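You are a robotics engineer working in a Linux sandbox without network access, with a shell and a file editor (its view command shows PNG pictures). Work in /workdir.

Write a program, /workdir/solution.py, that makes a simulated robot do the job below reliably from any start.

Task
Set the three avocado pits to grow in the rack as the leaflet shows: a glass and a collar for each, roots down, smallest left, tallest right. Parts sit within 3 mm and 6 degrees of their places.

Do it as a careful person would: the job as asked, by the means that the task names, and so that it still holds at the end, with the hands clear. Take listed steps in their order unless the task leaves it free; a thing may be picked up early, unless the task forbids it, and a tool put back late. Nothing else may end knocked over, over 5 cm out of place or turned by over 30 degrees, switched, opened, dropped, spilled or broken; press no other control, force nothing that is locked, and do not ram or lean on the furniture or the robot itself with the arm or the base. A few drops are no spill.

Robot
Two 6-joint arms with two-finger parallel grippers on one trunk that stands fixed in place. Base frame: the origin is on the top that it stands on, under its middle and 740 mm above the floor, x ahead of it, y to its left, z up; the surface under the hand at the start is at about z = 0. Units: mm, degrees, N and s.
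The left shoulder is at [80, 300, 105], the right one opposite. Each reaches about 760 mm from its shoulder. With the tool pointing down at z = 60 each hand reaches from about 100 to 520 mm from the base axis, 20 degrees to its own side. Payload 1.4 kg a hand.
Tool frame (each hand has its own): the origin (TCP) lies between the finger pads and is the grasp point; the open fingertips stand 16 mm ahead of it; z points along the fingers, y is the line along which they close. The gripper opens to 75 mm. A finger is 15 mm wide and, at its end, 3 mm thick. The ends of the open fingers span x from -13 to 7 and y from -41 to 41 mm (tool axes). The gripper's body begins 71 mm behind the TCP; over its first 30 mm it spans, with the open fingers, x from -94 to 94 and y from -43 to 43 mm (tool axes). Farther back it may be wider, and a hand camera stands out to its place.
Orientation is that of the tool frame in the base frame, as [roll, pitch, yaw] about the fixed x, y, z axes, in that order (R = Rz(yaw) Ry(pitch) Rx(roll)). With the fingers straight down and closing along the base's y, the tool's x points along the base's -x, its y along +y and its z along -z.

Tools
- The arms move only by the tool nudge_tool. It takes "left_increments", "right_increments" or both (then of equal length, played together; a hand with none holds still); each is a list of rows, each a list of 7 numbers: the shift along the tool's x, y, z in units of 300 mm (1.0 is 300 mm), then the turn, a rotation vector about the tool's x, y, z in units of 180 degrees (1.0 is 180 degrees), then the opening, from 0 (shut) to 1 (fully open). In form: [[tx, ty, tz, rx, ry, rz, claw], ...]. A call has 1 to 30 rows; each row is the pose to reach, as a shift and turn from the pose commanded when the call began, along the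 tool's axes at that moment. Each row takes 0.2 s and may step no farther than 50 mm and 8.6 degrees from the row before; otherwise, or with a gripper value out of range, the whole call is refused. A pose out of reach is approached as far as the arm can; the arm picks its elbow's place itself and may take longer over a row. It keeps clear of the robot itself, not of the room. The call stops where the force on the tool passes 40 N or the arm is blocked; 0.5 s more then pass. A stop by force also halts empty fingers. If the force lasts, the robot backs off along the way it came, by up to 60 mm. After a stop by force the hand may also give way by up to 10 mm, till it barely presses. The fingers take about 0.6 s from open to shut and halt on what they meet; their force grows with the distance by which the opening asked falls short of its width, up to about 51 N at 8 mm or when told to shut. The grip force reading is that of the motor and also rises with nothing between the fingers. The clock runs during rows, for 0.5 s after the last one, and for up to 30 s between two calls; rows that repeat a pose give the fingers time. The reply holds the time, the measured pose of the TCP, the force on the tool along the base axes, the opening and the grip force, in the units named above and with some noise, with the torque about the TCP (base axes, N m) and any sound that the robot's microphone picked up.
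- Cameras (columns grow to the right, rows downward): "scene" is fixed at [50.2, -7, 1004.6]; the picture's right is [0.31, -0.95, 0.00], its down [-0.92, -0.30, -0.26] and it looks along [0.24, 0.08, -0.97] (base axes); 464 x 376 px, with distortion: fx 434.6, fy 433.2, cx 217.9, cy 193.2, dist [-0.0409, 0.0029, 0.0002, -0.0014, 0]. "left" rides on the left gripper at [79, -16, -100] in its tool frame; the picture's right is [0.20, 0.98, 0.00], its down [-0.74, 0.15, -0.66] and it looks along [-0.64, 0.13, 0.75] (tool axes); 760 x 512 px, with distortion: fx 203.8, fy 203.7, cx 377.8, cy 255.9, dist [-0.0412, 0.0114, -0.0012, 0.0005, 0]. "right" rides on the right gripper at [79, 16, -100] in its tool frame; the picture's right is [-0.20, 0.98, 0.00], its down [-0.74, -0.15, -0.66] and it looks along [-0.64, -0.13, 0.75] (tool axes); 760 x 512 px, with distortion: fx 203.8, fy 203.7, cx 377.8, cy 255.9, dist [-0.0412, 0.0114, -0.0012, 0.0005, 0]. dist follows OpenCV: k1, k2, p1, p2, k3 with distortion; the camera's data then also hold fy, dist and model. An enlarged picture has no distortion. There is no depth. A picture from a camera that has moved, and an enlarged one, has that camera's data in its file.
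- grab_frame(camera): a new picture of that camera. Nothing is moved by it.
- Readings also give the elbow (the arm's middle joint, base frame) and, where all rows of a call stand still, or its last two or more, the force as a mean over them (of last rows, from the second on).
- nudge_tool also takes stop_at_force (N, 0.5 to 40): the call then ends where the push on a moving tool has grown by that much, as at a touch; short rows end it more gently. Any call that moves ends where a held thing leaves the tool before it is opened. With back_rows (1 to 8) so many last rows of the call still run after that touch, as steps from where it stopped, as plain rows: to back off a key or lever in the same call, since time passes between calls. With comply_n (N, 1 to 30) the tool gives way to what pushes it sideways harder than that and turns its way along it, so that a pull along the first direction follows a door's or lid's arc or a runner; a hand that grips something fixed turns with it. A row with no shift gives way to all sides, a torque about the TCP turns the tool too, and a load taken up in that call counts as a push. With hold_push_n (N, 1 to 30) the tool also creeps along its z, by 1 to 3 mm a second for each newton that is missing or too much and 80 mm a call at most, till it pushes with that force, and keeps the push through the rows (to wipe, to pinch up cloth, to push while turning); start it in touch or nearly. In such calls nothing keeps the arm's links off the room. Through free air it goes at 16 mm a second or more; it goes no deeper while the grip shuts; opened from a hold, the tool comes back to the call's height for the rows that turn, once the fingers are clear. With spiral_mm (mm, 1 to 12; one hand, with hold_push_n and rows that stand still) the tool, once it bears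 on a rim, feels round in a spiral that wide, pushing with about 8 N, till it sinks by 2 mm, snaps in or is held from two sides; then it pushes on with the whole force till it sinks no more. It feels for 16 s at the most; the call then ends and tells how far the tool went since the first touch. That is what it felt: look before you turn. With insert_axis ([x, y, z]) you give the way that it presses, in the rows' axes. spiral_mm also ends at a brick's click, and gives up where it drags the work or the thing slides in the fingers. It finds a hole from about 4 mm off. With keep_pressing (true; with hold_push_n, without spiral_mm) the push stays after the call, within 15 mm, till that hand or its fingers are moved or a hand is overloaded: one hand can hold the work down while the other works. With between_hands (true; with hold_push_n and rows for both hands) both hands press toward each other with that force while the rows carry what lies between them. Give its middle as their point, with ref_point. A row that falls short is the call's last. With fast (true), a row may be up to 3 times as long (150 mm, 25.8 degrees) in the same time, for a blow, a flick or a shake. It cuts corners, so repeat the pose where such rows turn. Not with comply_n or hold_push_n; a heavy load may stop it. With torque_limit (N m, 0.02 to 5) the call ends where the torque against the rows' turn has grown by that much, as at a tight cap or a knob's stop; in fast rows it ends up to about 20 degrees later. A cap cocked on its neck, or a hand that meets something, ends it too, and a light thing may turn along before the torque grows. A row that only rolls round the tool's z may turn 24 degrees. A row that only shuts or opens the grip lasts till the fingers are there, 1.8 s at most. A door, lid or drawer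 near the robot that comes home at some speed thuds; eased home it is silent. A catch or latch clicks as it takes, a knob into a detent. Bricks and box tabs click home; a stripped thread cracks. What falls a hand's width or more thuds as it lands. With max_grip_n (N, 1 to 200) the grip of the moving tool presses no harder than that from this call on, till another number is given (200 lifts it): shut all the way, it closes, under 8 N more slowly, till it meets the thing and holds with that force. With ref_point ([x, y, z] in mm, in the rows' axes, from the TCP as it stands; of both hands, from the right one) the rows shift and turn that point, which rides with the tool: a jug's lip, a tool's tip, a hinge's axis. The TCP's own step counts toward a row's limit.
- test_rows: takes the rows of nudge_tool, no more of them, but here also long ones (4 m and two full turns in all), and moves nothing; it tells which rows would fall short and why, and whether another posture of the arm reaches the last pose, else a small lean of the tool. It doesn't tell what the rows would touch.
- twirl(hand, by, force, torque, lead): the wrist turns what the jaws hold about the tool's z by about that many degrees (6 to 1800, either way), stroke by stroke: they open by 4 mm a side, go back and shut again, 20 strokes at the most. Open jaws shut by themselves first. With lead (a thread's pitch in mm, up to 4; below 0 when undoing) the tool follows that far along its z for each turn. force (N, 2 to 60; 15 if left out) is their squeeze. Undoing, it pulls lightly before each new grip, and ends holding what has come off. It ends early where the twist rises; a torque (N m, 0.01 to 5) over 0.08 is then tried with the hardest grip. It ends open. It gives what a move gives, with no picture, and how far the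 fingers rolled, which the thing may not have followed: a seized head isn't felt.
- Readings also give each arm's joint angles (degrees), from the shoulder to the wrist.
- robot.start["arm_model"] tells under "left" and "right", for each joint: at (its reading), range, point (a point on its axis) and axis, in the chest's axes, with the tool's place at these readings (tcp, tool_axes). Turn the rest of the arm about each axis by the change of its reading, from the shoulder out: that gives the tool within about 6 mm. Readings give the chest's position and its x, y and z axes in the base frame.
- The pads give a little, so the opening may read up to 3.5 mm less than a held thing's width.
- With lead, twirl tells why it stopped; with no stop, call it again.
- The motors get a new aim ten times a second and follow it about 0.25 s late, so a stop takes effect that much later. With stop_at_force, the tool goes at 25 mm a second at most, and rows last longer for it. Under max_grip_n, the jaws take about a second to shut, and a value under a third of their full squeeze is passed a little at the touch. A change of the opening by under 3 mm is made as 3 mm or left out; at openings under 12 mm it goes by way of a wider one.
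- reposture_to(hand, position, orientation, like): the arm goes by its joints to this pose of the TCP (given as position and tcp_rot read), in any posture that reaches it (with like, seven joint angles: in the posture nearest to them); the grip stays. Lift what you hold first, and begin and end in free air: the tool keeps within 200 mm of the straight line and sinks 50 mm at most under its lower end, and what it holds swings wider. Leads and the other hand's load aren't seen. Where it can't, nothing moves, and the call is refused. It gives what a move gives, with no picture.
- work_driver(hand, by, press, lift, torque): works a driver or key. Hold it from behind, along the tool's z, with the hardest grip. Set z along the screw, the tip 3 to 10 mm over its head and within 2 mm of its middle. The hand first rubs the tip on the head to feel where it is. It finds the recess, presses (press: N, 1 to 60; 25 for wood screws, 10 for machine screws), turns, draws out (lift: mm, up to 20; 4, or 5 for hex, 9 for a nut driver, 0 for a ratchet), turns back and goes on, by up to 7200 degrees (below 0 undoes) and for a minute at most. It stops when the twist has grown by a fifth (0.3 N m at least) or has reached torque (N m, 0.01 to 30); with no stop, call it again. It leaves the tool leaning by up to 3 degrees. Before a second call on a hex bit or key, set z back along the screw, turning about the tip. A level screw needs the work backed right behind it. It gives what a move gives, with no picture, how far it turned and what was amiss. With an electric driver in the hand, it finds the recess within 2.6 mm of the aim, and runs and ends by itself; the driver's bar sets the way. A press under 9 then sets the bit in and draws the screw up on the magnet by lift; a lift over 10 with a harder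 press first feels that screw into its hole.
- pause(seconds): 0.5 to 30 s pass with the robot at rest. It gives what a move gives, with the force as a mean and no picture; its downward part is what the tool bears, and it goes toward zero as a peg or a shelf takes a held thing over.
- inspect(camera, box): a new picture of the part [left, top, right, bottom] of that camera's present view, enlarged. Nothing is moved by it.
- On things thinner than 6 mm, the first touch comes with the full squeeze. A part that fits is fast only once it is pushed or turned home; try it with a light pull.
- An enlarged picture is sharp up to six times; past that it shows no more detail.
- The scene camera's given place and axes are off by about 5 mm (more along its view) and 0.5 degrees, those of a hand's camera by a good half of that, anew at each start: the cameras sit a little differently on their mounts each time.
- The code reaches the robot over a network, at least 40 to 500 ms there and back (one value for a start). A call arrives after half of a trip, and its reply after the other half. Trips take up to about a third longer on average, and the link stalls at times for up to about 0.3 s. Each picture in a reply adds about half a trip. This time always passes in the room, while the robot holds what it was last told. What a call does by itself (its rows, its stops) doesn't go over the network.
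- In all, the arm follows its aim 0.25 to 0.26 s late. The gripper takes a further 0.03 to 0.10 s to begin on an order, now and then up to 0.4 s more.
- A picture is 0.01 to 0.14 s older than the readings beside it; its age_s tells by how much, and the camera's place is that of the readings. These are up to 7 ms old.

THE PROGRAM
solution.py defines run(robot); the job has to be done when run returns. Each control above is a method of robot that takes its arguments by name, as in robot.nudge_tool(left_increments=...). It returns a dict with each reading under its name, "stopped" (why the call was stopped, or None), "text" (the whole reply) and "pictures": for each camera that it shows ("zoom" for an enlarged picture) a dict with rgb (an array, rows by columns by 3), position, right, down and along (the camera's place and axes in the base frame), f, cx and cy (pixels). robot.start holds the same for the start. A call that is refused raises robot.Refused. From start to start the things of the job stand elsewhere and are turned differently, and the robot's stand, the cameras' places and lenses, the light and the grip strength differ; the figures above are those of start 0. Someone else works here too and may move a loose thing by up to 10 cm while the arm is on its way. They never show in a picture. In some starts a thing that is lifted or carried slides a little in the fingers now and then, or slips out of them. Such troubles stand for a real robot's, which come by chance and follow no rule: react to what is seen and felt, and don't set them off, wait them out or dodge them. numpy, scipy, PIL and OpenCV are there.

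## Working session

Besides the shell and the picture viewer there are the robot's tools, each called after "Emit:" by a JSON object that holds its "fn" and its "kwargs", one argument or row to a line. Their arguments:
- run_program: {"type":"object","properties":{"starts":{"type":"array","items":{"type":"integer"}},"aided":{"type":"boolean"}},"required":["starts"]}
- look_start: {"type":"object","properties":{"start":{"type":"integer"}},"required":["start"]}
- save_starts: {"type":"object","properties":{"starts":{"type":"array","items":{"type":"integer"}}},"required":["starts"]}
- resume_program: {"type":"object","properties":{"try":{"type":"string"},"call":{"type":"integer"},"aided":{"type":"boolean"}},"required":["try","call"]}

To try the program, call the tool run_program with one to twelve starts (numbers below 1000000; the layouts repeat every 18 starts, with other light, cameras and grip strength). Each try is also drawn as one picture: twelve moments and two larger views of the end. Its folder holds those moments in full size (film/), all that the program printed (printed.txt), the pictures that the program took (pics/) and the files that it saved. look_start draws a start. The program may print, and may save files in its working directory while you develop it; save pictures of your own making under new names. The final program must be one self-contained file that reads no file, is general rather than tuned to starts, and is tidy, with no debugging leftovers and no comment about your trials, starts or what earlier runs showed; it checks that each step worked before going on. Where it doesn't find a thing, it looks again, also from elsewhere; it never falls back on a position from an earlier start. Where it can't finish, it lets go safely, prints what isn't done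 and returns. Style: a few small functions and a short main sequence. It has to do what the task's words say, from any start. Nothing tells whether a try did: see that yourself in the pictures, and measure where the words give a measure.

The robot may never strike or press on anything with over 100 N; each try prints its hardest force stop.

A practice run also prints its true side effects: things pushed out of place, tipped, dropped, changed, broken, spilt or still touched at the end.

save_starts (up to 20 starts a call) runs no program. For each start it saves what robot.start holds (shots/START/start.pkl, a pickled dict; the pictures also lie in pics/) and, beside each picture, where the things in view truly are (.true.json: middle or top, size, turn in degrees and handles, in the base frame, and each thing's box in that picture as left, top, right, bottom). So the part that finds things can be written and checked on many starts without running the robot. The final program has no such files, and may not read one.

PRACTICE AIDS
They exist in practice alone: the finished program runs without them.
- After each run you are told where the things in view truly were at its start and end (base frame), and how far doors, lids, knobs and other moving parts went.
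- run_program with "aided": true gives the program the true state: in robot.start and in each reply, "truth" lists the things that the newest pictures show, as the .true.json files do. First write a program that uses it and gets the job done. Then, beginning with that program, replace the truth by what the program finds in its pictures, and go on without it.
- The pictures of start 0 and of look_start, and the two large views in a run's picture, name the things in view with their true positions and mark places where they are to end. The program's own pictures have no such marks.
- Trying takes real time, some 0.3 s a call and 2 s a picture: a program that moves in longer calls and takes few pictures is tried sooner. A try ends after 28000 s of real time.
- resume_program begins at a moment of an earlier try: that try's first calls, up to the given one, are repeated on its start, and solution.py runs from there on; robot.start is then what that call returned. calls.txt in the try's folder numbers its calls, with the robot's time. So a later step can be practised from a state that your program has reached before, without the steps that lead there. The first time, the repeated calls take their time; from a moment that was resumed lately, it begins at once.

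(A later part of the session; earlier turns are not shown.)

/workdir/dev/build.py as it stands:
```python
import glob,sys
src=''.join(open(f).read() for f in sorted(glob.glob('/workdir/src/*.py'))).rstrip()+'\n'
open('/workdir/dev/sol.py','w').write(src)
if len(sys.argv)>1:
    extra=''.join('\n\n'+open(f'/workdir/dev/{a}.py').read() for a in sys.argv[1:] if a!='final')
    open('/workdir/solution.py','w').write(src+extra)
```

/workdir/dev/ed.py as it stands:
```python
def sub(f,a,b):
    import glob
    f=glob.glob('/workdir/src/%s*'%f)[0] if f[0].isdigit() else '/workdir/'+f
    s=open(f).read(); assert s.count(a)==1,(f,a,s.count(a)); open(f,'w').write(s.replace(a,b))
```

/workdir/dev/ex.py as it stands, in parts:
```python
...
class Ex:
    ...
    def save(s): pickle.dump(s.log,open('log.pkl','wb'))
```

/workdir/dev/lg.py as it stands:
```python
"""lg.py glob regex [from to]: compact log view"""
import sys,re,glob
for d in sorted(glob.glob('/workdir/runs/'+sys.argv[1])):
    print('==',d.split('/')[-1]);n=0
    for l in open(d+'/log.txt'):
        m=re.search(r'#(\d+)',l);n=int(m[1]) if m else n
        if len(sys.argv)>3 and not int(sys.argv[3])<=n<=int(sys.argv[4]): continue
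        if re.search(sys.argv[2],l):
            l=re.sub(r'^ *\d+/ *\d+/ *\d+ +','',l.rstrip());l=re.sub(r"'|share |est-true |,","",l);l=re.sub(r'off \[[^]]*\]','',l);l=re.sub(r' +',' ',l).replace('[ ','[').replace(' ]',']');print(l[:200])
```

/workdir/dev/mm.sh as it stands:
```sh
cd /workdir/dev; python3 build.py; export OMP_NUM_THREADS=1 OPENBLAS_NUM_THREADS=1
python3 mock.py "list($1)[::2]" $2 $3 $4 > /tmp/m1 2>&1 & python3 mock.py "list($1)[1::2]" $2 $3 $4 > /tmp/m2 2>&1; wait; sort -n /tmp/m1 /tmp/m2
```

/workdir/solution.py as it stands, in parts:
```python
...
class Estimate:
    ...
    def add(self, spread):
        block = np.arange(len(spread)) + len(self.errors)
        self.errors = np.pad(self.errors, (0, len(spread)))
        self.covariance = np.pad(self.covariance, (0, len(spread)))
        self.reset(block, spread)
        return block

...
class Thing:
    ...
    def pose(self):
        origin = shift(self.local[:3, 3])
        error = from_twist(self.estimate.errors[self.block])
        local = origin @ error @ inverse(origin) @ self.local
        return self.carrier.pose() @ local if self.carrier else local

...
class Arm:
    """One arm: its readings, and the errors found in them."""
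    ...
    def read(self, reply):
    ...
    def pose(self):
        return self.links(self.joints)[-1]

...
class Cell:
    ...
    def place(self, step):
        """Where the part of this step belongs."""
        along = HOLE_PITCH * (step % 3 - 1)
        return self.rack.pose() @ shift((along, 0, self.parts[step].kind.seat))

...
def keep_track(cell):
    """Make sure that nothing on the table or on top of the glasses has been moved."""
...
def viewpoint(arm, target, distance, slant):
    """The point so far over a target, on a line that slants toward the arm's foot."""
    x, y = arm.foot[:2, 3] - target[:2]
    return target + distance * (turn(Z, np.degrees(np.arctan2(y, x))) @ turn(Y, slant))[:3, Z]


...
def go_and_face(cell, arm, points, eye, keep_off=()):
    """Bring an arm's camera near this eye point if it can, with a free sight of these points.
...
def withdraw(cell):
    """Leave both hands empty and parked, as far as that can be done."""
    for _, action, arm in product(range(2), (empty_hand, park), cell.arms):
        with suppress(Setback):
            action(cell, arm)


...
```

Emit:
{"fn": "run_program", "kwargs": {
  "starts": [108,109,110,111,112,113,114,115,116]
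}}

```text
start 108: the program ran to its end; ended at 535 s after 482 calls; force stops 0; side effects: none; picture: runs/031_start108/film.png
truly, at the start (base frame, mm): sprouting rack middle [273.0, -29.0, 41.0], turned 13.0 degrees; tall glass middle [347.0, 177.0, 45.0], turned 158.0 degrees; pit collar middle [263.0, 96.0, 12.0], turned -77.0 degrees; tall glass middle [548.0, 304.0, 45.0], turned -79.0 degrees; pit collar middle [267.0, 223.0, 12.0], turned -121.0 degrees; tall glass middle [422.0, 251.0, 45.0], turned 50.0 degrees; pit collar middle [277.0, 319.0, 12.0], turned -72.0 degrees; split avocado pit middle [238.0, -180.0, 17.0], turned 18.0 degrees; budding avocado pit middle [154.0, -191.0, 17.0], turned 49.0 degrees; leafy avocado pit middle [403.0, -209.0, 17.0], turned 35.0 degrees; red cup middle [342.0, 424.0, 23.0], turned -90.0 degrees; cup lid middle [432.0, 420.0, 11.0], turned -90.0 degrees; cup lid middle [252.0, 416.0, 11.0], turned -90.0 degrees; purple cup middle [432.0, 513.0, 23.0], turned -90.0 degrees; white cup middle [342.0, 513.0, 23.0], turned -90.0 degrees; cup lid middle [252.0, 509.0, 11.0], turned -90.0 degrees
truly, at the end (base frame, mm): sprouting rack middle [273.0, -29.0, 41.0], turned 13.0 degrees; tall glass middle [272.0, -29.0, 65.0], turned 113.0 degrees; pit collar middle [272.0, -28.0, 113.0], turned -34.0 degrees; tall glass middle [349.0, -12.0, 65.0], turned -108.0 degrees; pit collar middle [197.0, -46.0, 113.0], turned -127.0 degrees; tall glass middle [197.0, -46.0, 65.0], turned -19.0 degrees; pit collar middle [349.0, -12.0, 113.0], turned -159.0 degrees; split avocado pit middle [197.0, -46.0, 120.0], turned 102.0 degrees; budding avocado pit middle [272.0, -28.0, 123.0], turned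 93.0 degrees; leafy avocado pit middle [349.0, -12.0, 141.0], turned 63.0 degrees
All parts are in place.

start 109: the program ran to its end; ended at 635 s after 458 calls; force stops 0; side effects: none; picture: runs/031_start109/film.png
truly, at the start (base frame, mm): sprouting rack middle [266.0, -173.0, 41.0], turned 164.0 degrees; tall glass middle [292.0, 34.0, 45.0], turned -26.0 degrees; pit collar middle [195.0, -28.0, 12.0], turned -8.0 degrees; tall glass middle [434.0, -49.0, 45.0], turned 59.0 degrees; pit collar middle [339.0, 144.0, 12.0], turned -95.0 degrees; tall glass middle [524.0, 66.0, 45.0], turned -102.0 degrees; pit collar middle [419.0, 50.0, 12.0], turned 16.0 degrees; split avocado pit middle [328.0, -347.0, 17.0], turned -13.0 degrees; budding avocado pit middle [244.0, -427.0, 17.0], turned 21.0 degrees; leafy avocado pit middle [436.0, -388.0, 17.0], turned 41.0 degrees; purple cup middle [432.0, 313.0, 23.0], turned -90.0 degrees; white cup middle [342.0, 313.0, 23.0], turned -90.0 degrees; red cup middle [342.0, 224.0, 23.0], turned -90.0 degrees; cup lid middle [432.0, 220.0, 11.0], turned -90.0 degrees; yellow cup middle [432.0, 402.0, 23.0], turned -90.0 degrees; green cup middle [342.0, 402.0, 23.0], turned -90.0 degrees
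truly, at the end (base frame, mm): sprouting rack middle [266.0, -173.0, 41.0], turned 164.0 degrees; tall glass middle [266.0, -172.0, 65.0], turned -62.0 degrees; pit collar middle [191.0, -151.0, 113.0], turned -124.0 degrees; tall glass middle [340.0, -195.0, 65.0], turned 56.0 degrees; pit collar middle [267.0, -172.0, 113.0], turned -162.0 degrees; tall glass middle [192.0, -151.0, 65.0], turned -146.0 degrees; pit collar middle [340.0, -195.0, 113.0], turned -11.0 degrees; budding avocado pit middle [267.0, -172.0, 123.0], turned 158.0 degrees; leafy avocado pit middle [191.0, -151.0, 141.0], turned -96.0 degrees; white cup middle [342.0, 313.0, 23.0], turned -90.0 degrees
Setback: the right arm fell short: right hand out of reach, approached as far as the arm can.
All parts are in place.

start 110: the program ran to its end; ended at 711 s after 466 calls; force stops 0; side effects: none; picture: runs/031_start110/film.png
truly, at the start (base frame, mm): sprouting rack middle [372.0, 8.0, 41.0], turned 94.0 degrees; tall glass middle [280.0, 220.0, 45.0], turned -12.0 degrees; pit collar middle [173.0, 91.0, 12.0], turned 27.0 degrees; tall glass middle [374.0, 227.0, 45.0], turned 119.0 degrees; pit collar middle [227.0, 316.0, 12.0], turned 156.0 degrees; tall glass middle [397.0, 302.0, 45.0], turned -77.0 degrees; pit collar middle [321.0, 303.0, 12.0], turned 80.0 degrees; split avocado pit middle [280.0, -197.0, 17.0], turned 36.0 degrees; budding avocado pit middle [153.0, -185.0, 17.0], turned 47.0 degrees; leafy avocado pit middle [449.0, -238.0, 17.0], turned 29.0 degrees; red cup middle [342.0, 424.0, 23.0], turned -90.0 degrees; cup lid middle [432.0, 420.0, 11.0], turned -90.0 degrees; cup lid middle [252.0, 416.0, 11.0], turned -90.0 degrees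; purple cup middle [432.0, 513.0, 23.0], turned -90.0 degrees; white cup middle [342.0, 513.0, 23.0], turned -90.0 degrees; pit nursery leaflet middle [591.0, 89.0, 133.0], turned -92.0 degrees
truly, at the end (base frame, mm): sprouting rack middle [372.0, 8.0, 41.0], turned 94.0 degrees; tall glass middle [377.0, -69.0, 65.0], turned -30.0 degrees; pit collar middle [377.0, -69.0, 113.0], turned -21.0 degrees; tall glass middle [373.0, 7.0, 65.0], turned 40.0 degrees; pit collar middle [367.0, 87.0, 113.0], turned 150.0 degrees; tall glass middle [366.0, 86.0, 65.0], turned -156.0 degrees; pit collar middle [372.0, 8.0, 113.0], turned -5.0 degrees; split avocado pit middle [377.0, -69.0, 120.0], turned 64.0 degrees; budding avocado pit middle [372.0, 8.0, 123.0], turned 14.0 degrees; leafy avocado pit middle [367.0, 86.0, 141.0], turned 36.0 degrees
All parts are in place.

start 111: the program ran to its end; ended at 771 s after 535 calls; force stops 0; side effects: none; picture: runs/031_start111/film.png
truly, at the start (base frame, mm): sprouting rack middle [281.0, -113.0, 41.0], turned -149.0 degrees; tall glass middle [313.0, 103.0, 45.0], turned 25.0 degrees; pit collar middle [123.0, 45.0, 12.0], turned -176.0 degrees; tall glass middle [445.0, 63.0, 45.0], turned -103.0 degrees; pit collar middle [131.0, 157.0, 12.0], turned -80.0 degrees; tall glass middle [381.0, 34.0, 45.0], turned 8.0 degrees; pit collar middle [456.0, 161.0, 12.0], turned -150.0 degrees; split avocado pit middle [360.0, -332.0, 17.0], turned -2.0 degrees; budding avocado pit middle [255.0, -323.0, 17.0], turned 49.0 degrees; leafy avocado pit middle [455.0, -327.0, 17.0], turned 50.0 degrees; red cup middle [342.0, 274.0, 23.0], turned -90.0 degrees; cup lid middle [432.0, 270.0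, 11.0], turned -90.0 degrees; purple cup middle [432.0, 363.0, 23.0], turned -90.0 degrees; white cup middle [342.0, 363.0, 23.0], turned -90.0 degrees; yellow cup middle [432.0, 452.0, 23.0], turned -90.0 degrees; cup lid middle [252.0, 266.0, 11.0], turned -90.0 degrees
truly, at the end (base frame, mm): sprouting rack middle [281.0, -113.0, 41.0], turned -149.0 degrees; tall glass middle [348.0, -72.0, 65.0], turned 28.0 degrees; pit collar middle [281.0, -113.0, 113.0], turned 104.0 degrees; tall glass middle [215.0, -153.0, 65.0], turned -72.0 degrees; pit collar middle [215.0, -153.0, 113.0], turned -139.0 degrees; tall glass middle [281.0, -113.0, 65.0], turned 18.0 degrees; pit collar middle [348.0, -72.0, 113.0], turned 141.0 degrees; budding avocado pit middle [281.0, -114.0, 123.0], turned 179.0 degrees; leafy avocado pit middle [214.0, -153.0, 141.0], turned -101.0 degrees
Setback: the leafy pit doesn't sit in its place.
All parts are in place.

start 112: the program ran to its end; ended at 624 s after 488 calls; force stops 0; side effects: none; picture: runs/031_start112/film.png
truly, at the start (base frame, mm): sprouting rack middle [306.0, -38.0, 41.0], turned -3.0 degrees; tall glass middle [350.0, 98.0, 45.0], turned -37.0 degrees; pit collar middle [244.0, 81.0, 12.0], turned -127.0 degrees; tall glass middle [455.0, 86.0, 45.0], turned -85.0 degrees; pit collar middle [144.0, 157.0, 12.0], turned 160.0 degrees; tall glass middle [438.0, 241.0, 45.0], turned -17.0 degrees; split avocado pit middle [472.0, -175.0, 17.0], turned 37.0 degrees; budding avocado pit middle [252.0, -279.0, 17.0], turned 29.0 degrees; leafy avocado pit middle [419.0, -338.0, 17.0], turned 63.0 degrees; red cup middle [342.0, 324.0, 23.0], turned -90.0 degrees; cup lid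 middle [432.0, 320.0, 11.0], turned -90.0 degrees; purple cup middle [432.0, 413.0, 23.0], turned -90.0 degrees; white cup middle [342.0, 413.0, 23.0], turned -90.0 degrees; cup lid middle [252.0, 316.0, 11.0], turned -90.0 degrees; cup lid middle [252.0, 409.0, 11.0], turned -90.0 degrees; yellow cup middle [432.0, 502.0, 23.0], turned -90.0 degrees
truly, at the end (base frame, mm): sprouting rack middle [306.0, -38.0, 41.0], turned -3.0 degrees; tall glass middle [385.0, -41.0, 65.0], turned -19.0 degrees; pit collar middle [229.0, -34.0, 113.0], turned -111.0 degrees; tall glass middle [307.0, -38.0, 65.0], turned -101.0 degrees; pit collar middle [385.0, -42.0, 113.0], turned 47.0 degrees; tall glass middle [228.0, -34.0, 65.0], turned -78.0 degrees; pit collar middle [307.0, -38.0, 113.0], turned 88.0 degrees; split avocado pit middle [229.0, -34.0, 120.0], turned 76.0 degrees; red cup middle [342.0, 324.0, 23.0], turned -90.0 degrees
All parts are in place.

start 113: the program ran to its end; ended at 755 s after 611 calls; force stops 0; side effects: none; picture: runs/031_start113/film.png
truly, at the start (base frame, mm): sprouting rack middle [307.0, -237.0, 41.0], turned -168.0 degrees; tall glass middle [314.0, -51.0, 45.0], turned -118.0 degrees; pit collar middle [221.0, -5.0, 12.0], turned -83.0 degrees; tall glass middle [404.0, 48.0, 45.0], turned -123.0 degrees; pit collar middle [209.0, 138.0, 12.0], turned 8.0 degrees; tall glass middle [491.0, 144.0, 45.0], turned 121.0 degrees; pit collar middle [315.0, 128.0, 12.0], turned 166.0 degrees; split avocado pit middle [297.0, -369.0, 17.0], turned 9.0 degrees; budding avocado pit middle [208.0, -387.0, 17.0], turned 0.0 degrees; leafy avocado pit middle [430.0, -456.0, 17.0], turned 29.0 degrees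; purple cup middle [432.0, 313.0, 23.0], turned -90.0 degrees; white cup middle [342.0, 313.0, 23.0], turned -90.0 degrees; red cup middle [342.0, 224.0, 23.0], turned -90.0 degrees; cup lid middle [432.0, 220.0, 11.0], turned -90.0 degrees; yellow cup middle [432.0, 402.0, 23.0], turned -90.0 degrees; green cup middle [342.0, 402.0, 23.0], turned -90.0 degrees
truly, at the end (base frame, mm): sprouting rack middle [307.0, -237.0, 41.0], turned -168.0 degrees; tall glass middle [383.0, -221.0, 65.0], turned -164.0 degrees; pit collar middle [383.0, -221.0, 113.0], turned -162.0 degrees; tall glass middle [307.0, -238.0, 65.0], turned -162.0 degrees; pit collar middle [230.0, -253.0, 113.0], turned -94.0 degrees; tall glass middle [230.0, -253.0, 65.0], turned 50.0 degrees; pit collar middle [307.0, -238.0, 113.0], turned 114.0 degrees; split avocado pit middle [383.0, -221.0, 120.0], turned -18.0 degrees; budding avocado pit middle [307.0, -239.0, 123.0], turned -108.0 degrees; leafy avocado pit middle [230.0, -253.0, 141.0], turned -70.0 degrees; white cup middle [342.0, 313.0, 23.0], turned -90.0 degrees
Setback: the right arm fell short: stopped in row 6 (right hand): the held thing left the tool; the commanded pose is now the measured one.
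Setback: the right arm fell short: stopped in row 6 (right hand): the held thing left the tool; the commanded pose is now the measured one.
All parts are in place.

start 114: the program ran to its end; ended at 640 s after 429 calls; force stops 0; side effects: none; picture: runs/031_start114/film.png
truly, at the start (base frame, mm): sprouting rack middle [370.0, -61.0, 41.0], turned 174.0 degrees; tall glass middle [333.0, 102.0, 45.0], turned 161.0 degrees; pit collar middle [224.0, 155.0, 12.0], turned -42.0 degrees; tall glass middle [457.0, 151.0, 45.0], turned -132.0 degrees; pit collar middle [323.0, 181.0, 12.0], turned -100.0 degrees; tall glass middle [496.0, 293.0, 45.0], turned 92.0 degrees; pit collar middle [420.0, 246.0, 12.0], turned -37.0 degrees; split avocado pit middle [275.0, -231.0, 17.0], turned 16.0 degrees; budding avocado pit middle [184.0, -212.0, 17.0], turned 22.0 degrees; leafy avocado pit middle [452.0, -225.0, 17.0], turned 53.0 degrees; red cup middle [342.0, 424.0, 23.0], turned -90.0 degrees; cup lid middle [432.0, 420.0, 11.0], turned -90.0 degrees; cup lid middle [252.0, 416.0, 11.0], turned -90.0 degrees; purple cup middle [432.0, 513.0, 23.0], turned -90.0 degrees; white cup middle [342.0, 513.0, 23.0], turned -90.0 degrees; cup lid middle [252.0, 509.0, 11.0], turned -90.0 degrees
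truly, at the end (base frame, mm): sprouting rack middle [370.0, -61.0, 41.0], turned 174.0 degrees; tall glass middle [447.0, -68.0, 65.0], turned 149.0 degrees; pit collar middle [292.0, -53.0, 113.0], turned -68.0 degrees; tall glass middle [370.0, -60.0, 65.0], turned -157.0 degrees; pit collar middle [370.0, -60.0, 113.0], turned -153.0 degrees; tall glass middle [292.0, -54.0, 65.0], turned 38.0 degrees; pit collar middle [448.0, -68.0, 113.0], turned -134.0 degrees; split avocado pit middle [448.0, -68.0, 120.0], turned 55.0 degrees; budding avocado pit middle [370.0, -60.0, 123.0], turned 65.0 degrees; leafy avocado pit middle [292.0, -53.0, 141.0], turned 64.0 degrees
All parts are in place.

start 115: the program ran to its end; ended at 801 s after 516 calls; force stops 0; side effects: none; picture: runs/031_start115/film.png
truly, at the start (base frame, mm): sprouting rack middle [312.0, -279.0, 41.0], turned -107.0 degrees; tall glass middle [417.0, -67.0, 45.0], turned -79.0 degrees; pit collar middle [165.0, -136.0, 12.0], turned -85.0 degrees; tall glass middle [534.0, -53.0, 45.0], turned -26.0 degrees; pit collar middle [189.0, 20.0, 12.0], turned 118.0 degrees; tall glass middle [421.0, 15.0, 45.0], turned -72.0 degrees; pit collar middle [265.0, -82.0, 12.0], turned -86.0 degrees; split avocado pit middle [336.0, -503.0, 17.0], turned 5.0 degrees; budding avocado pit middle [169.0, -455.0, 17.0], turned 45.0 degrees; leafy avocado pit middle [396.0, -522.0, 17.0], turned 47.0 degrees; yellow cup middle [432.0, 302.0, 23.0], turned -90.0 degrees; green cup middle [342.0, 302.0, 23.0], turned -90.0 degrees; purple cup middle [432.0, 213.0, 23.0], turned -90.0 degrees; white cup middle [342.0, 213.0, 23.0], turned -90.0 degrees; cup lid middle [462.0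, 410.0, 11.0], turned -90.0 degrees; cup lid middle [252.0, 302.0, 11.0], turned -90.0 degrees
truly, at the end (base frame, mm): sprouting rack middle [312.0, -279.0, 41.0], turned -107.0 degrees; tall glass middle [334.0, -205.0, 65.0], turned -116.0 degrees; pit collar middle [290.0, -353.0, 113.0], turned 178.0 degrees; tall glass middle [290.0, -353.0, 65.0], turned -53.0 degrees; pit collar middle [311.0, -279.0, 113.0], turned 38.0 degrees; tall glass middle [312.0, -279.0, 65.0], turned -101.0 degrees; pit collar middle [334.0, -205.0, 113.0], turned -135.0 degrees; split avocado pit middle [335.0, -205.0, 120.0], turned -7.0 degrees; budding avocado pit middle [311.0, -279.0, 123.0], turned -27.0 degrees; leafy avocado pit middle [290.0, -353.0, 141.0], turned -75.0 degrees
Setback: the right arm fell short: stopped in row 5 (right hand): the held thing left the tool; the commanded pose is now the measured one.
All parts are in place.

start 116: the program ran to its end; ended at 647 s after 453 calls; force stops 0; side effects: none; picture: runs/031_start116/film.png
truly, at the start (base frame, mm): sprouting rack middle [262.0, 7.0, 41.0], turned -177.0 degrees; tall glass middle [447.0, 207.0, 45.0], turned 89.0 degrees; pit collar middle [250.0, 130.0, 12.0], turned -41.0 degrees; tall glass middle [351.0, 167.0, 45.0], turned 83.0 degrees; pit collar middle [232.0, 311.0, 12.0], turned -43.0 degrees; tall glass middle [448.0, 289.0, 45.0], turned 46.0 degrees; pit collar middle [329.0, 270.0, 12.0], turned 108.0 degrees; split avocado pit middle [299.0, -233.0, 17.0], turned 40.0 degrees; budding avocado pit middle [205.0, -235.0, 17.0], turned -13.0 degrees; leafy avocado pit middle [419.0, -255.0, 17.0], turned 28.0 degrees; cup lid middle [432.0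, 420.0, 11.0], turned -90.0 degrees; red cup middle [342.0, 424.0, 23.0], turned -90.0 degrees; cup lid middle [252.0, 416.0, 11.0], turned -90.0 degrees; purple cup middle [432.0, 513.0, 23.0], turned -90.0 degrees; white cup middle [342.0, 513.0, 23.0], turned -90.0 degrees; cup lid middle [252.0, 509.0, 11.0], turned -90.0 degrees
truly, at the end (base frame, mm): sprouting rack middle [262.0, 7.0, 41.0], turned -177.0 degrees; tall glass middle [262.0, 7.0, 65.0], turned 72.0 degrees; pit collar middle [262.0, 7.0, 113.0], turned 11.0 degrees; tall glass middle [340.0, 10.0, 65.0], turned 75.0 degrees; pit collar middle [183.0, 2.0, 113.0], turned -39.0 degrees; tall glass middle [183.0, 2.0, 65.0], turned -31.0 degrees; pit collar middle [340.0, 11.0, 113.0], turned 90.0 degrees; split avocado pit middle [340.0, 11.0, 120.0], turned 71.0 degrees; budding avocado pit middle [262.0, 7.0, 123.0], turned -26.0 degrees; leafy avocado pit middle [183.0, 2.0, 141.0], turned 82.0 degrees
All parts are in place.
```

```bash
cd /workdir/dev && python3 lg.py '031*' 'SETBACK|CRASH' | cut -c1-220; python3 lg.py '031*' 'CHECK.*pit' | cut -c1-150; ls ../runs/031_start109 ../runs/031_start109/film
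```

```text
== 031_start108
== 031_start109
SETBACK #370 the right arm fell short: right hand out of reach approached as far as the arm can
== 031_start110
== 031_start111
SETBACK #487 the leafy pit doesnt sit in its place
== 031_start112
== 031_start113
SETBACK #331 the right arm fell short: stopped in row 6 (right hand): the held thing left the tool; the commanded pose is now the measured one
SETBACK #331 the collar isnt in the fingers
SETBACK #374 the right arm fell short: stopped in row 6 (right hand): the held thing left the tool; the commanded pose is now the measured one
SETBACK #374 the collar isnt in the fingers
== 031_start114
== 031_start115
SETBACK #187 the right arm fell short: stopped in row 5 (right hand): the held thing left the tool; the commanded pose is now the measured one
SETBACK #188 the collar isnt in the fingers
== 031_start116
== 031_start108
CHECK #390 split pit True [0.3 -0. 0.2] tilt 0.5
CHECK #434 budding pit True [-0.3 0.9 0.2] tilt 0.6
CHECK #479 leafy pit True [0.8 -0.4 0.2] tilt 0.0
== 031_start109
CHECK #308 split pit True [0.4 0.2 -0.1] tilt 2.0
CHECK #380 budding pit True [-0.3 -1. 0.2] tilt 0.5
CHECK #452 leafy pit True [-0.4 0.2 0.1] tilt 1.6
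== 031_start110
CHECK #347 split pit True [0.1 -0.1 0.4] tilt 0.8
CHECK #398 budding pit True [-0.6 -0.9 -0.2] tilt 0.3
CHECK #463 leafy pit True [0.6 -0.1 0.3] tilt 1.5
== 031_start111
CHECK #343 split pit True [-0.3 0. 0.1] tilt 3.3
CHECK #407 budding pit True [-0.5 -0.3 0.1] tilt 0.9
CHECK #487 leafy pit False [-0.5 0.5 -0.2] tilt 4.5
CHECK #530 leafy pit True [-0.2 0.9 -0.1] tilt 1.5
== 031_start112
CHECK #375 split pit True [0.4 -0.2 0.2] tilt 0.8
CHECK #429 budding pit True [1.5 -0.4 0.2] tilt 0.3
CHECK #481 leafy pit True [1.7 -0.3 0.3] tilt 1.2
== 031_start113
CHECK #483 split pit True [-0. -0.2 0.2] tilt 1.4
CHECK #555 budding pit True [-0.2 1.1 0.3] tilt 1.2
CHECK #609 leafy pit True [0.3 -0.1 -0.] tilt 3.0
== 031_start114
CHECK #347 split pit True [-0.6 0.1 0.] tilt 1.5
CHECK #388 budding pit True [-0.2 0.1 0.1] tilt 0.1
CHECK #426 leafy pit True [0.3 0.3 0.2] tilt 1.1
== 031_start115
CHECK #377 split pit True [0.8 -0.4 0.4] tilt 0.5
CHECK #438 budding pit True [0.4 -1.2 -0.1] tilt 0.7
CHECK #513 leafy pit True [-0.5 0.5 0.3] tilt 0.3
== 031_start116
CHECK #335 split pit True [-0.1 -0.1 -0.2] tilt 1.2
CHECK #403 budding pit True [0.3 0.1 0.2] tilt 1.3
CHECK #450 leafy pit True [0.4 0.7 0.2] tilt 0.8
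../runs/031_start109:
calls.txt
film
film.png
log.txt
ov
pics
printed.txt
solution.py
st

../runs/031_start109/film:
00_0s.png
01_16s.png
02_54s.png
03_79s.png
04_100s.png
05_143s.png
06_186s.png
07_255s.png
08_316s.png
09_395s.png
10_571s.png
11_635s.png
```

View /workdir/runs/031_start112/film.png

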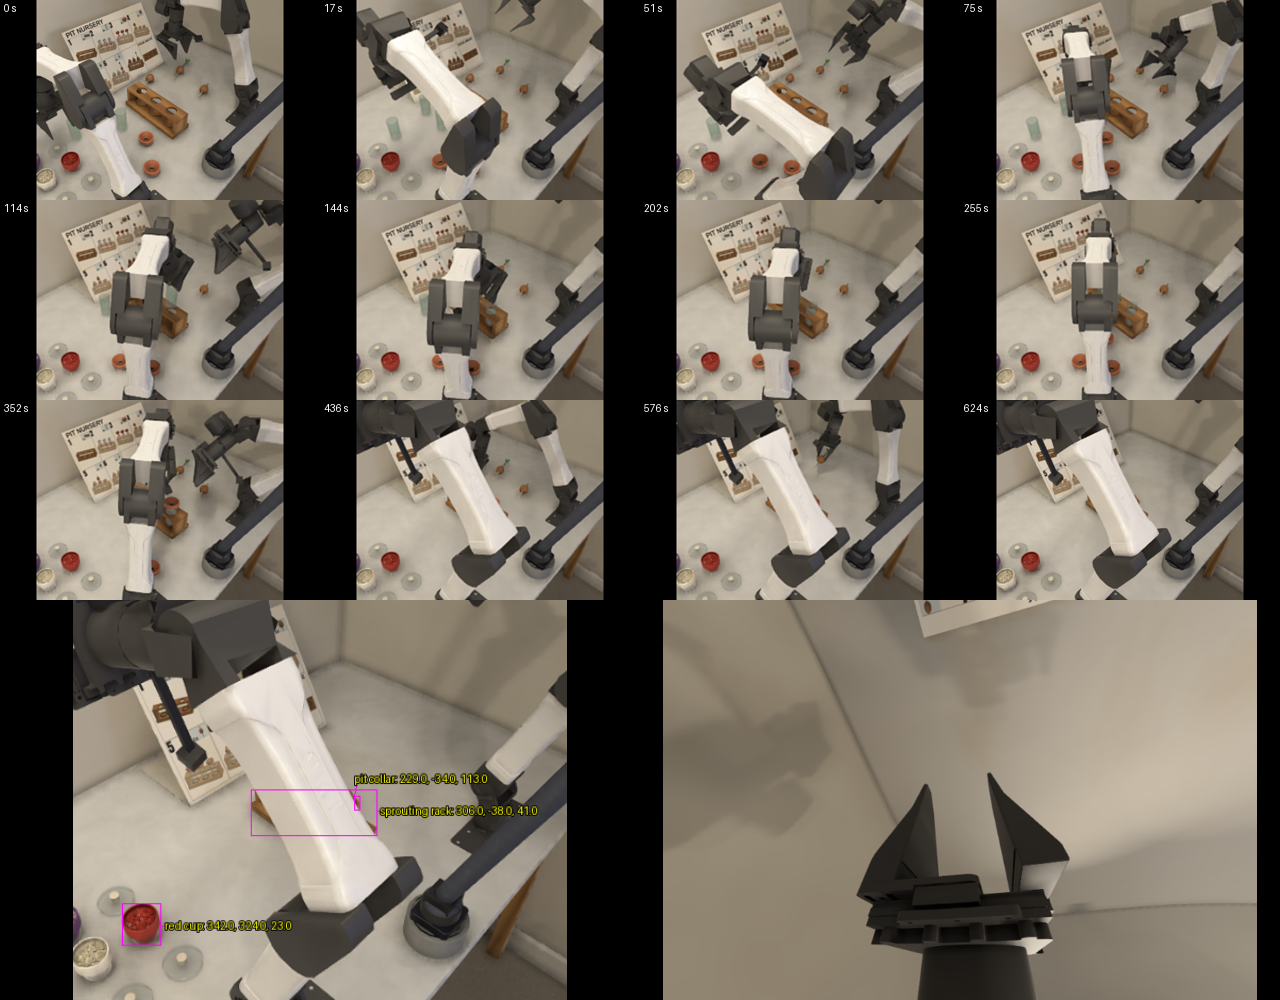

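```bash
cd /workdir/dev && ls ../runs/031_start112/pics | tail -12; cat > endv.py <<'E'
import sys,glob,os
from PIL import Image,ImageDraw
runs=[r for a in sys.argv[2:] for r in sorted(glob.glob('/workdir/runs/'+a))]
n=int(sys.argv[1]);W,H=380,270
im=Image.new('RGB',(W*n,H*len(runs)))
for j,r in enumerate(runs):
    fs=sorted(glob.glob(r+'/pics/*.png'))[-n:]
    for i,f in enumerate(fs):
        p=Image.open(f).convert('RGB');p.thumbnail((W,H));ImageDraw.Draw(p).text((3,3),r[-12:]+' '+os.path.basename(f),fill='yellow');im.paste(p,(W*i,H*j))
im.save('/workdir/dev/view/a.png')
E
python3 endv.py 4 031_start109 031_start111 031_start112; tail -8 ../runs/031_start112/calls.txt | cut -c1-150
```

```text
528_zoom.json
528_zoom.png
531_zoom.json
531_zoom.png
532_zoom.json
532_zoom.png
533_zoom.json
533_zoom.png
534_zoom.json
534_zoom.png
535_zoom.json
535_zoom.png
481 612.8 s inspect
482 616.9 s nudge_tool
483 621.3 s nudge_tool
484 621.6 s inspect
485 622.2 s inspect
486 622.7 s inspect
487 623.3 s inspect
488 623.8 s inspectTraceback (most recent call last):
  File "/workdir/dev/endv.py", line 10, in <module>
    im.save('/workdir/dev/view/a.png')
    ~~~~~~~^^^^^^^^^^^^^^^^^^^^^^^^^^^
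    fp = builtins.open(filename, "w+b")
FileNotFoundError: [Errno 2] No such file or directory: '/workdir/dev/view/a.png'
```

```bash
cd /workdir/dev && ls -d /workdir/view; sed -i "s#/workdir/dev/view#/workdir/view#; s#\[-n:\]#[-8:]#; s#(W\*n,H\*len(runs))#(W*4,H*2*len(runs))#; s#im.paste(p,(W\*i,H\*j))#im.paste(p,(W*(i%4),H*(2*j+i//4)))#; s#W,H=380,270#W,H=330,225#" endv.py && python3 endv.py 4 031_start109 031_start111 031_start112
```

```text
/workdir/view
```

View /workdir/view/a.png

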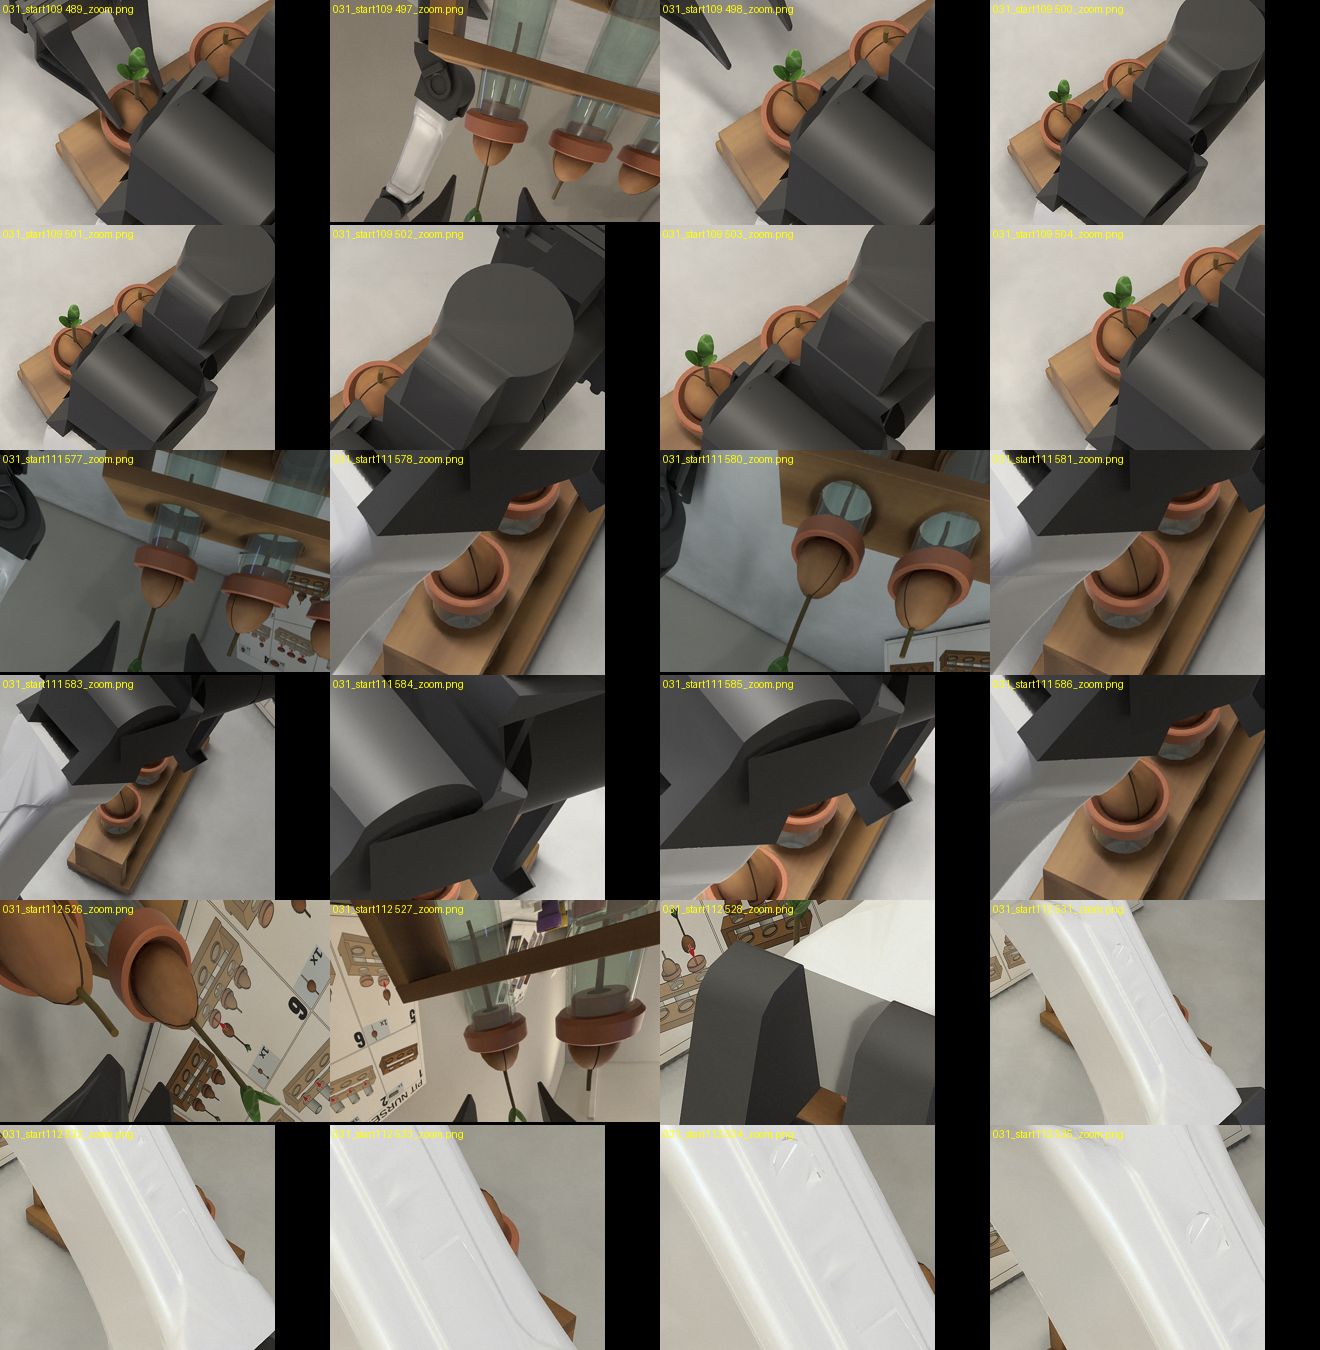

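```bash
cd /workdir/dev && python3 lg.py '031_start109' '.' 355 385 | cut -c1-210 | head -60
```

```text
== 031_start109
#355 r glide 3 at [265.9 -182.6 203.4] err [-0.6 -0.4 -0.] F [0.5 0. 1.9] gap 35.3
#356 l collar4 [0.99] n 98 
#356 l budding pit7 [0.94] n 90 
#357 r collar4 [1.00] n 86 
#357 r budding pit7 [0.98] n 89 
#358 s collar4 [0.00] n 0 
#358 s budding pit7 [0.00] n 0 
#359 r glide 2 at [265.4 -182.5 197.9] err [-1. -0.2 -0.6] F [0.2 0. 0.8] gap 35.3
#360 r glide 2 at [266.7 -181.3 198.2] err [0.6 1. -0.2] F [0.8 -0.6 -0.3] gap 35.3
#361 r put_in 13 at [266. -181.7 150.2] err [-0.4 0.6 0.9] F [0.3 -0.6 1.1] gap 35.3 {stop_at_force: 18}
#362 l collar4 [0.99] n 68 
#362 l budding pit7 [0.90] n 67 
#363 r collar4 [0.87] n 44 
#363 r budding pit7 [0.92] n 49 
#364 s collar4 [0.00] n 0 
#364 s budding pit7 [0.00] n 0 
#365 r glide 2 at [267.2 -182.6 143.5] err [0.6 -0.6 0.] F [-0.9 0.6 -1.2] gap 35.3
#366 r glide 2 at [266.4 -181.8 144.2] err [-0.4 0.4 0.7] F [1. 0.3 -0.1] gap 35.3
#367 r glide 4 at [267.7 -182.1 138.9] err [1.2 -0.1 1.9] F [-1.1 -0.1 2.7] gap 35.3
#368 r glide 2 at [267. -181.2 139.] err [0.5 0.8 0.6] F [-1.2 1.6 -0.1] gap 35.3
#369 r let_go 5 at [265.3 -181.6 136.5] err [-1.8 -0.4 -2.5] F [-0.8 0.7 -0.8] gap 50.5
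#370 {right hand out of reach approached as far as the arm can: "row 4 (row 4: the arm would meet the robots body; short by 5.0 mm and 0.0 degrees)"}
#370 r glide 6 at [242.5 -213.7 157.9] err [9.8 9.8 -7.8] F [-0.1 2. -1.6] gap 50.5
SETBACK #370 the right arm fell short: right hand out of reach approached as far as the arm can
#371 l travel 18 at [323.8 294.6 470.] err [-0.1 -0.3 -0.5] F [-0.7 -0.5 -1.] gap 54.0
#372 r travel 13 at [313.4 -301.6 486.8] err [0.4 0.9 1.2] F [-0.1 -0.8 -2.] gap 50.5
#373 s rack [0.00] n 0 
#373 s leafy pit8 [0.86] n 120 
#373 s collar4 [0.00] n 0 
#373 s collar5 [0.97] n 49 
#373 s split pit6 [0.00] n 0 
#374 s rack [0.00] n 0 
#375 s collar4 [0.00] n 0 
#376 s split pit6 [0.00] n 0 
STEP #376 7 rack [269.5 -177.5] 163.5
#377 s collar4 [0.00] n 0 
#377 s budding pit7 [0.00] n 0 
#378 l travel 19 at [266.8 -101.2 222.2] err [-2.7 1.7 1.4] F [1.4 0. 0.6] gap 54.0
#379 l collar4 [1.00] n 68 
#379 l budding pit7 [0.99] n 71 
#380 s collar4 [0.00] n 0 
#380 s budding pit7 [0.00] n 0 
CHECK #380 budding pit True [-0.3 -1. 0.2] tilt 0.5
#381 s rack [0.00] n 0 
#381 s leafy pit8 [0.85 0.85 0.85] n 120 
#381 s collar5 [0.96] n 49 
#381 s split pit6 [0.00] n 0 
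#381 s budding pit7 [0.00] n 0 
#382 l rack [1.00] n 92 
#383 s rack [0.00] n 0 
#384 l split pit6 [1.00] n 44 
#385 s split pit6 [0.00] n 0 
```

```bash
cd /workdir/dev && python3 - <<'E'
from ed import sub
sub('80','''def run(robot):
''','''def review(cell):
    """Stand back from the rack, and make sure that all is still in its place."""
    withdraw(cell)
    points = np.array([part.pose()[:3, 3] for part in cell.parts])
    for arm in cell.arms:
        go_and_face(cell, arm, points, viewpoint(arm, points.mean(0), 380, 40))
    keep_track(cell)


def run(robot):
''')
sub('80','''                withdraw(cell)
                keep_track(cell)
        except''','''                review(cell)
        except''')
E
bash mm.sh 'range(18)' q; cd /workdir; python3 dev/build.py final; awk 'length>100' solution.py; python3 -m pyflakes solution.py 2>&1 | head -3; python3 - <<'E'
import ast,re,collections
s=open('/workdir/solution.py').read()
t=ast.parse(s)
names=set()
for n in ast.walk(t):
    if isinstance(n,(ast.FunctionDef,ast.ClassDef)): names.add(n.name)
    if isinstance(n,ast.Name) and isinstance(n.ctx,ast.Store): names.add(n.id)
    if isinstance(n,ast.Attribute) and isinstance(n.ctx,ast.Store): names.add('.'+n.attr)
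loads=collections.Counter()
for n in ast.walk(t):
    if isinstance(n,ast.Name) and isinstance(n.ctx,ast.Load): loads[n.id]+=1
    if isinstance(n,ast.Attribute) and isinstance(n.ctx,ast.Load): loads['.'+n.attr]+=1; loads[n.attr]+=1
print([n for n in names if not loads[n]])
E
grep -n "\.force\b" solution.py; grep -n "\.force" dev/hooks.py | head -3; python3 dev/build.py hooks
```

```text
python3.13: No module named pyflakes
['_']
500:        self.force = np.array(reply[self.name + "_contact_force"])
1559:    set_fingers(cell, arm, 0, max_grip_n=part.kind.force)
36:    log('  #%d' % _N[0], arm.name[0], _sys._getframe(2).f_code.co_name, len(readings), 'at', arm.pose()[:3, 3], 'err', (arm.reading - readings[-1])[:3, 3], 'F', arm.force, 'gap', arm.felt_gap, o or '')
```

```bash
cd /workdir/dev && python3 - <<'E'
from ed import sub
sub('30','''        self.force = np.array(reply[self.name + "_contact_force"])
''','')
open('hooks.py','a').write('''

_read0 = Arm.read
def _read1(self, reply):
    _read0(self, reply)
    self.force = np.array(reply[self.name + "_contact_force"])
Arm.read = _read1
''')
E
cd /workdir; python3 dev/build.py hooks; python3 -c "import solution" && tail -8 solution.py
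```

```text
        log('END', [(t['name'][:5], t['tilt']) for t in ts.values() if t['centre'][2] > 60 and 'leaflet' not in t['name']])


_read0 = Arm.read
def _read1(self, reply):
    _read0(self, reply)
    self.force = np.array(reply[self.name + "_contact_force"])
Arm.read = _read1
```

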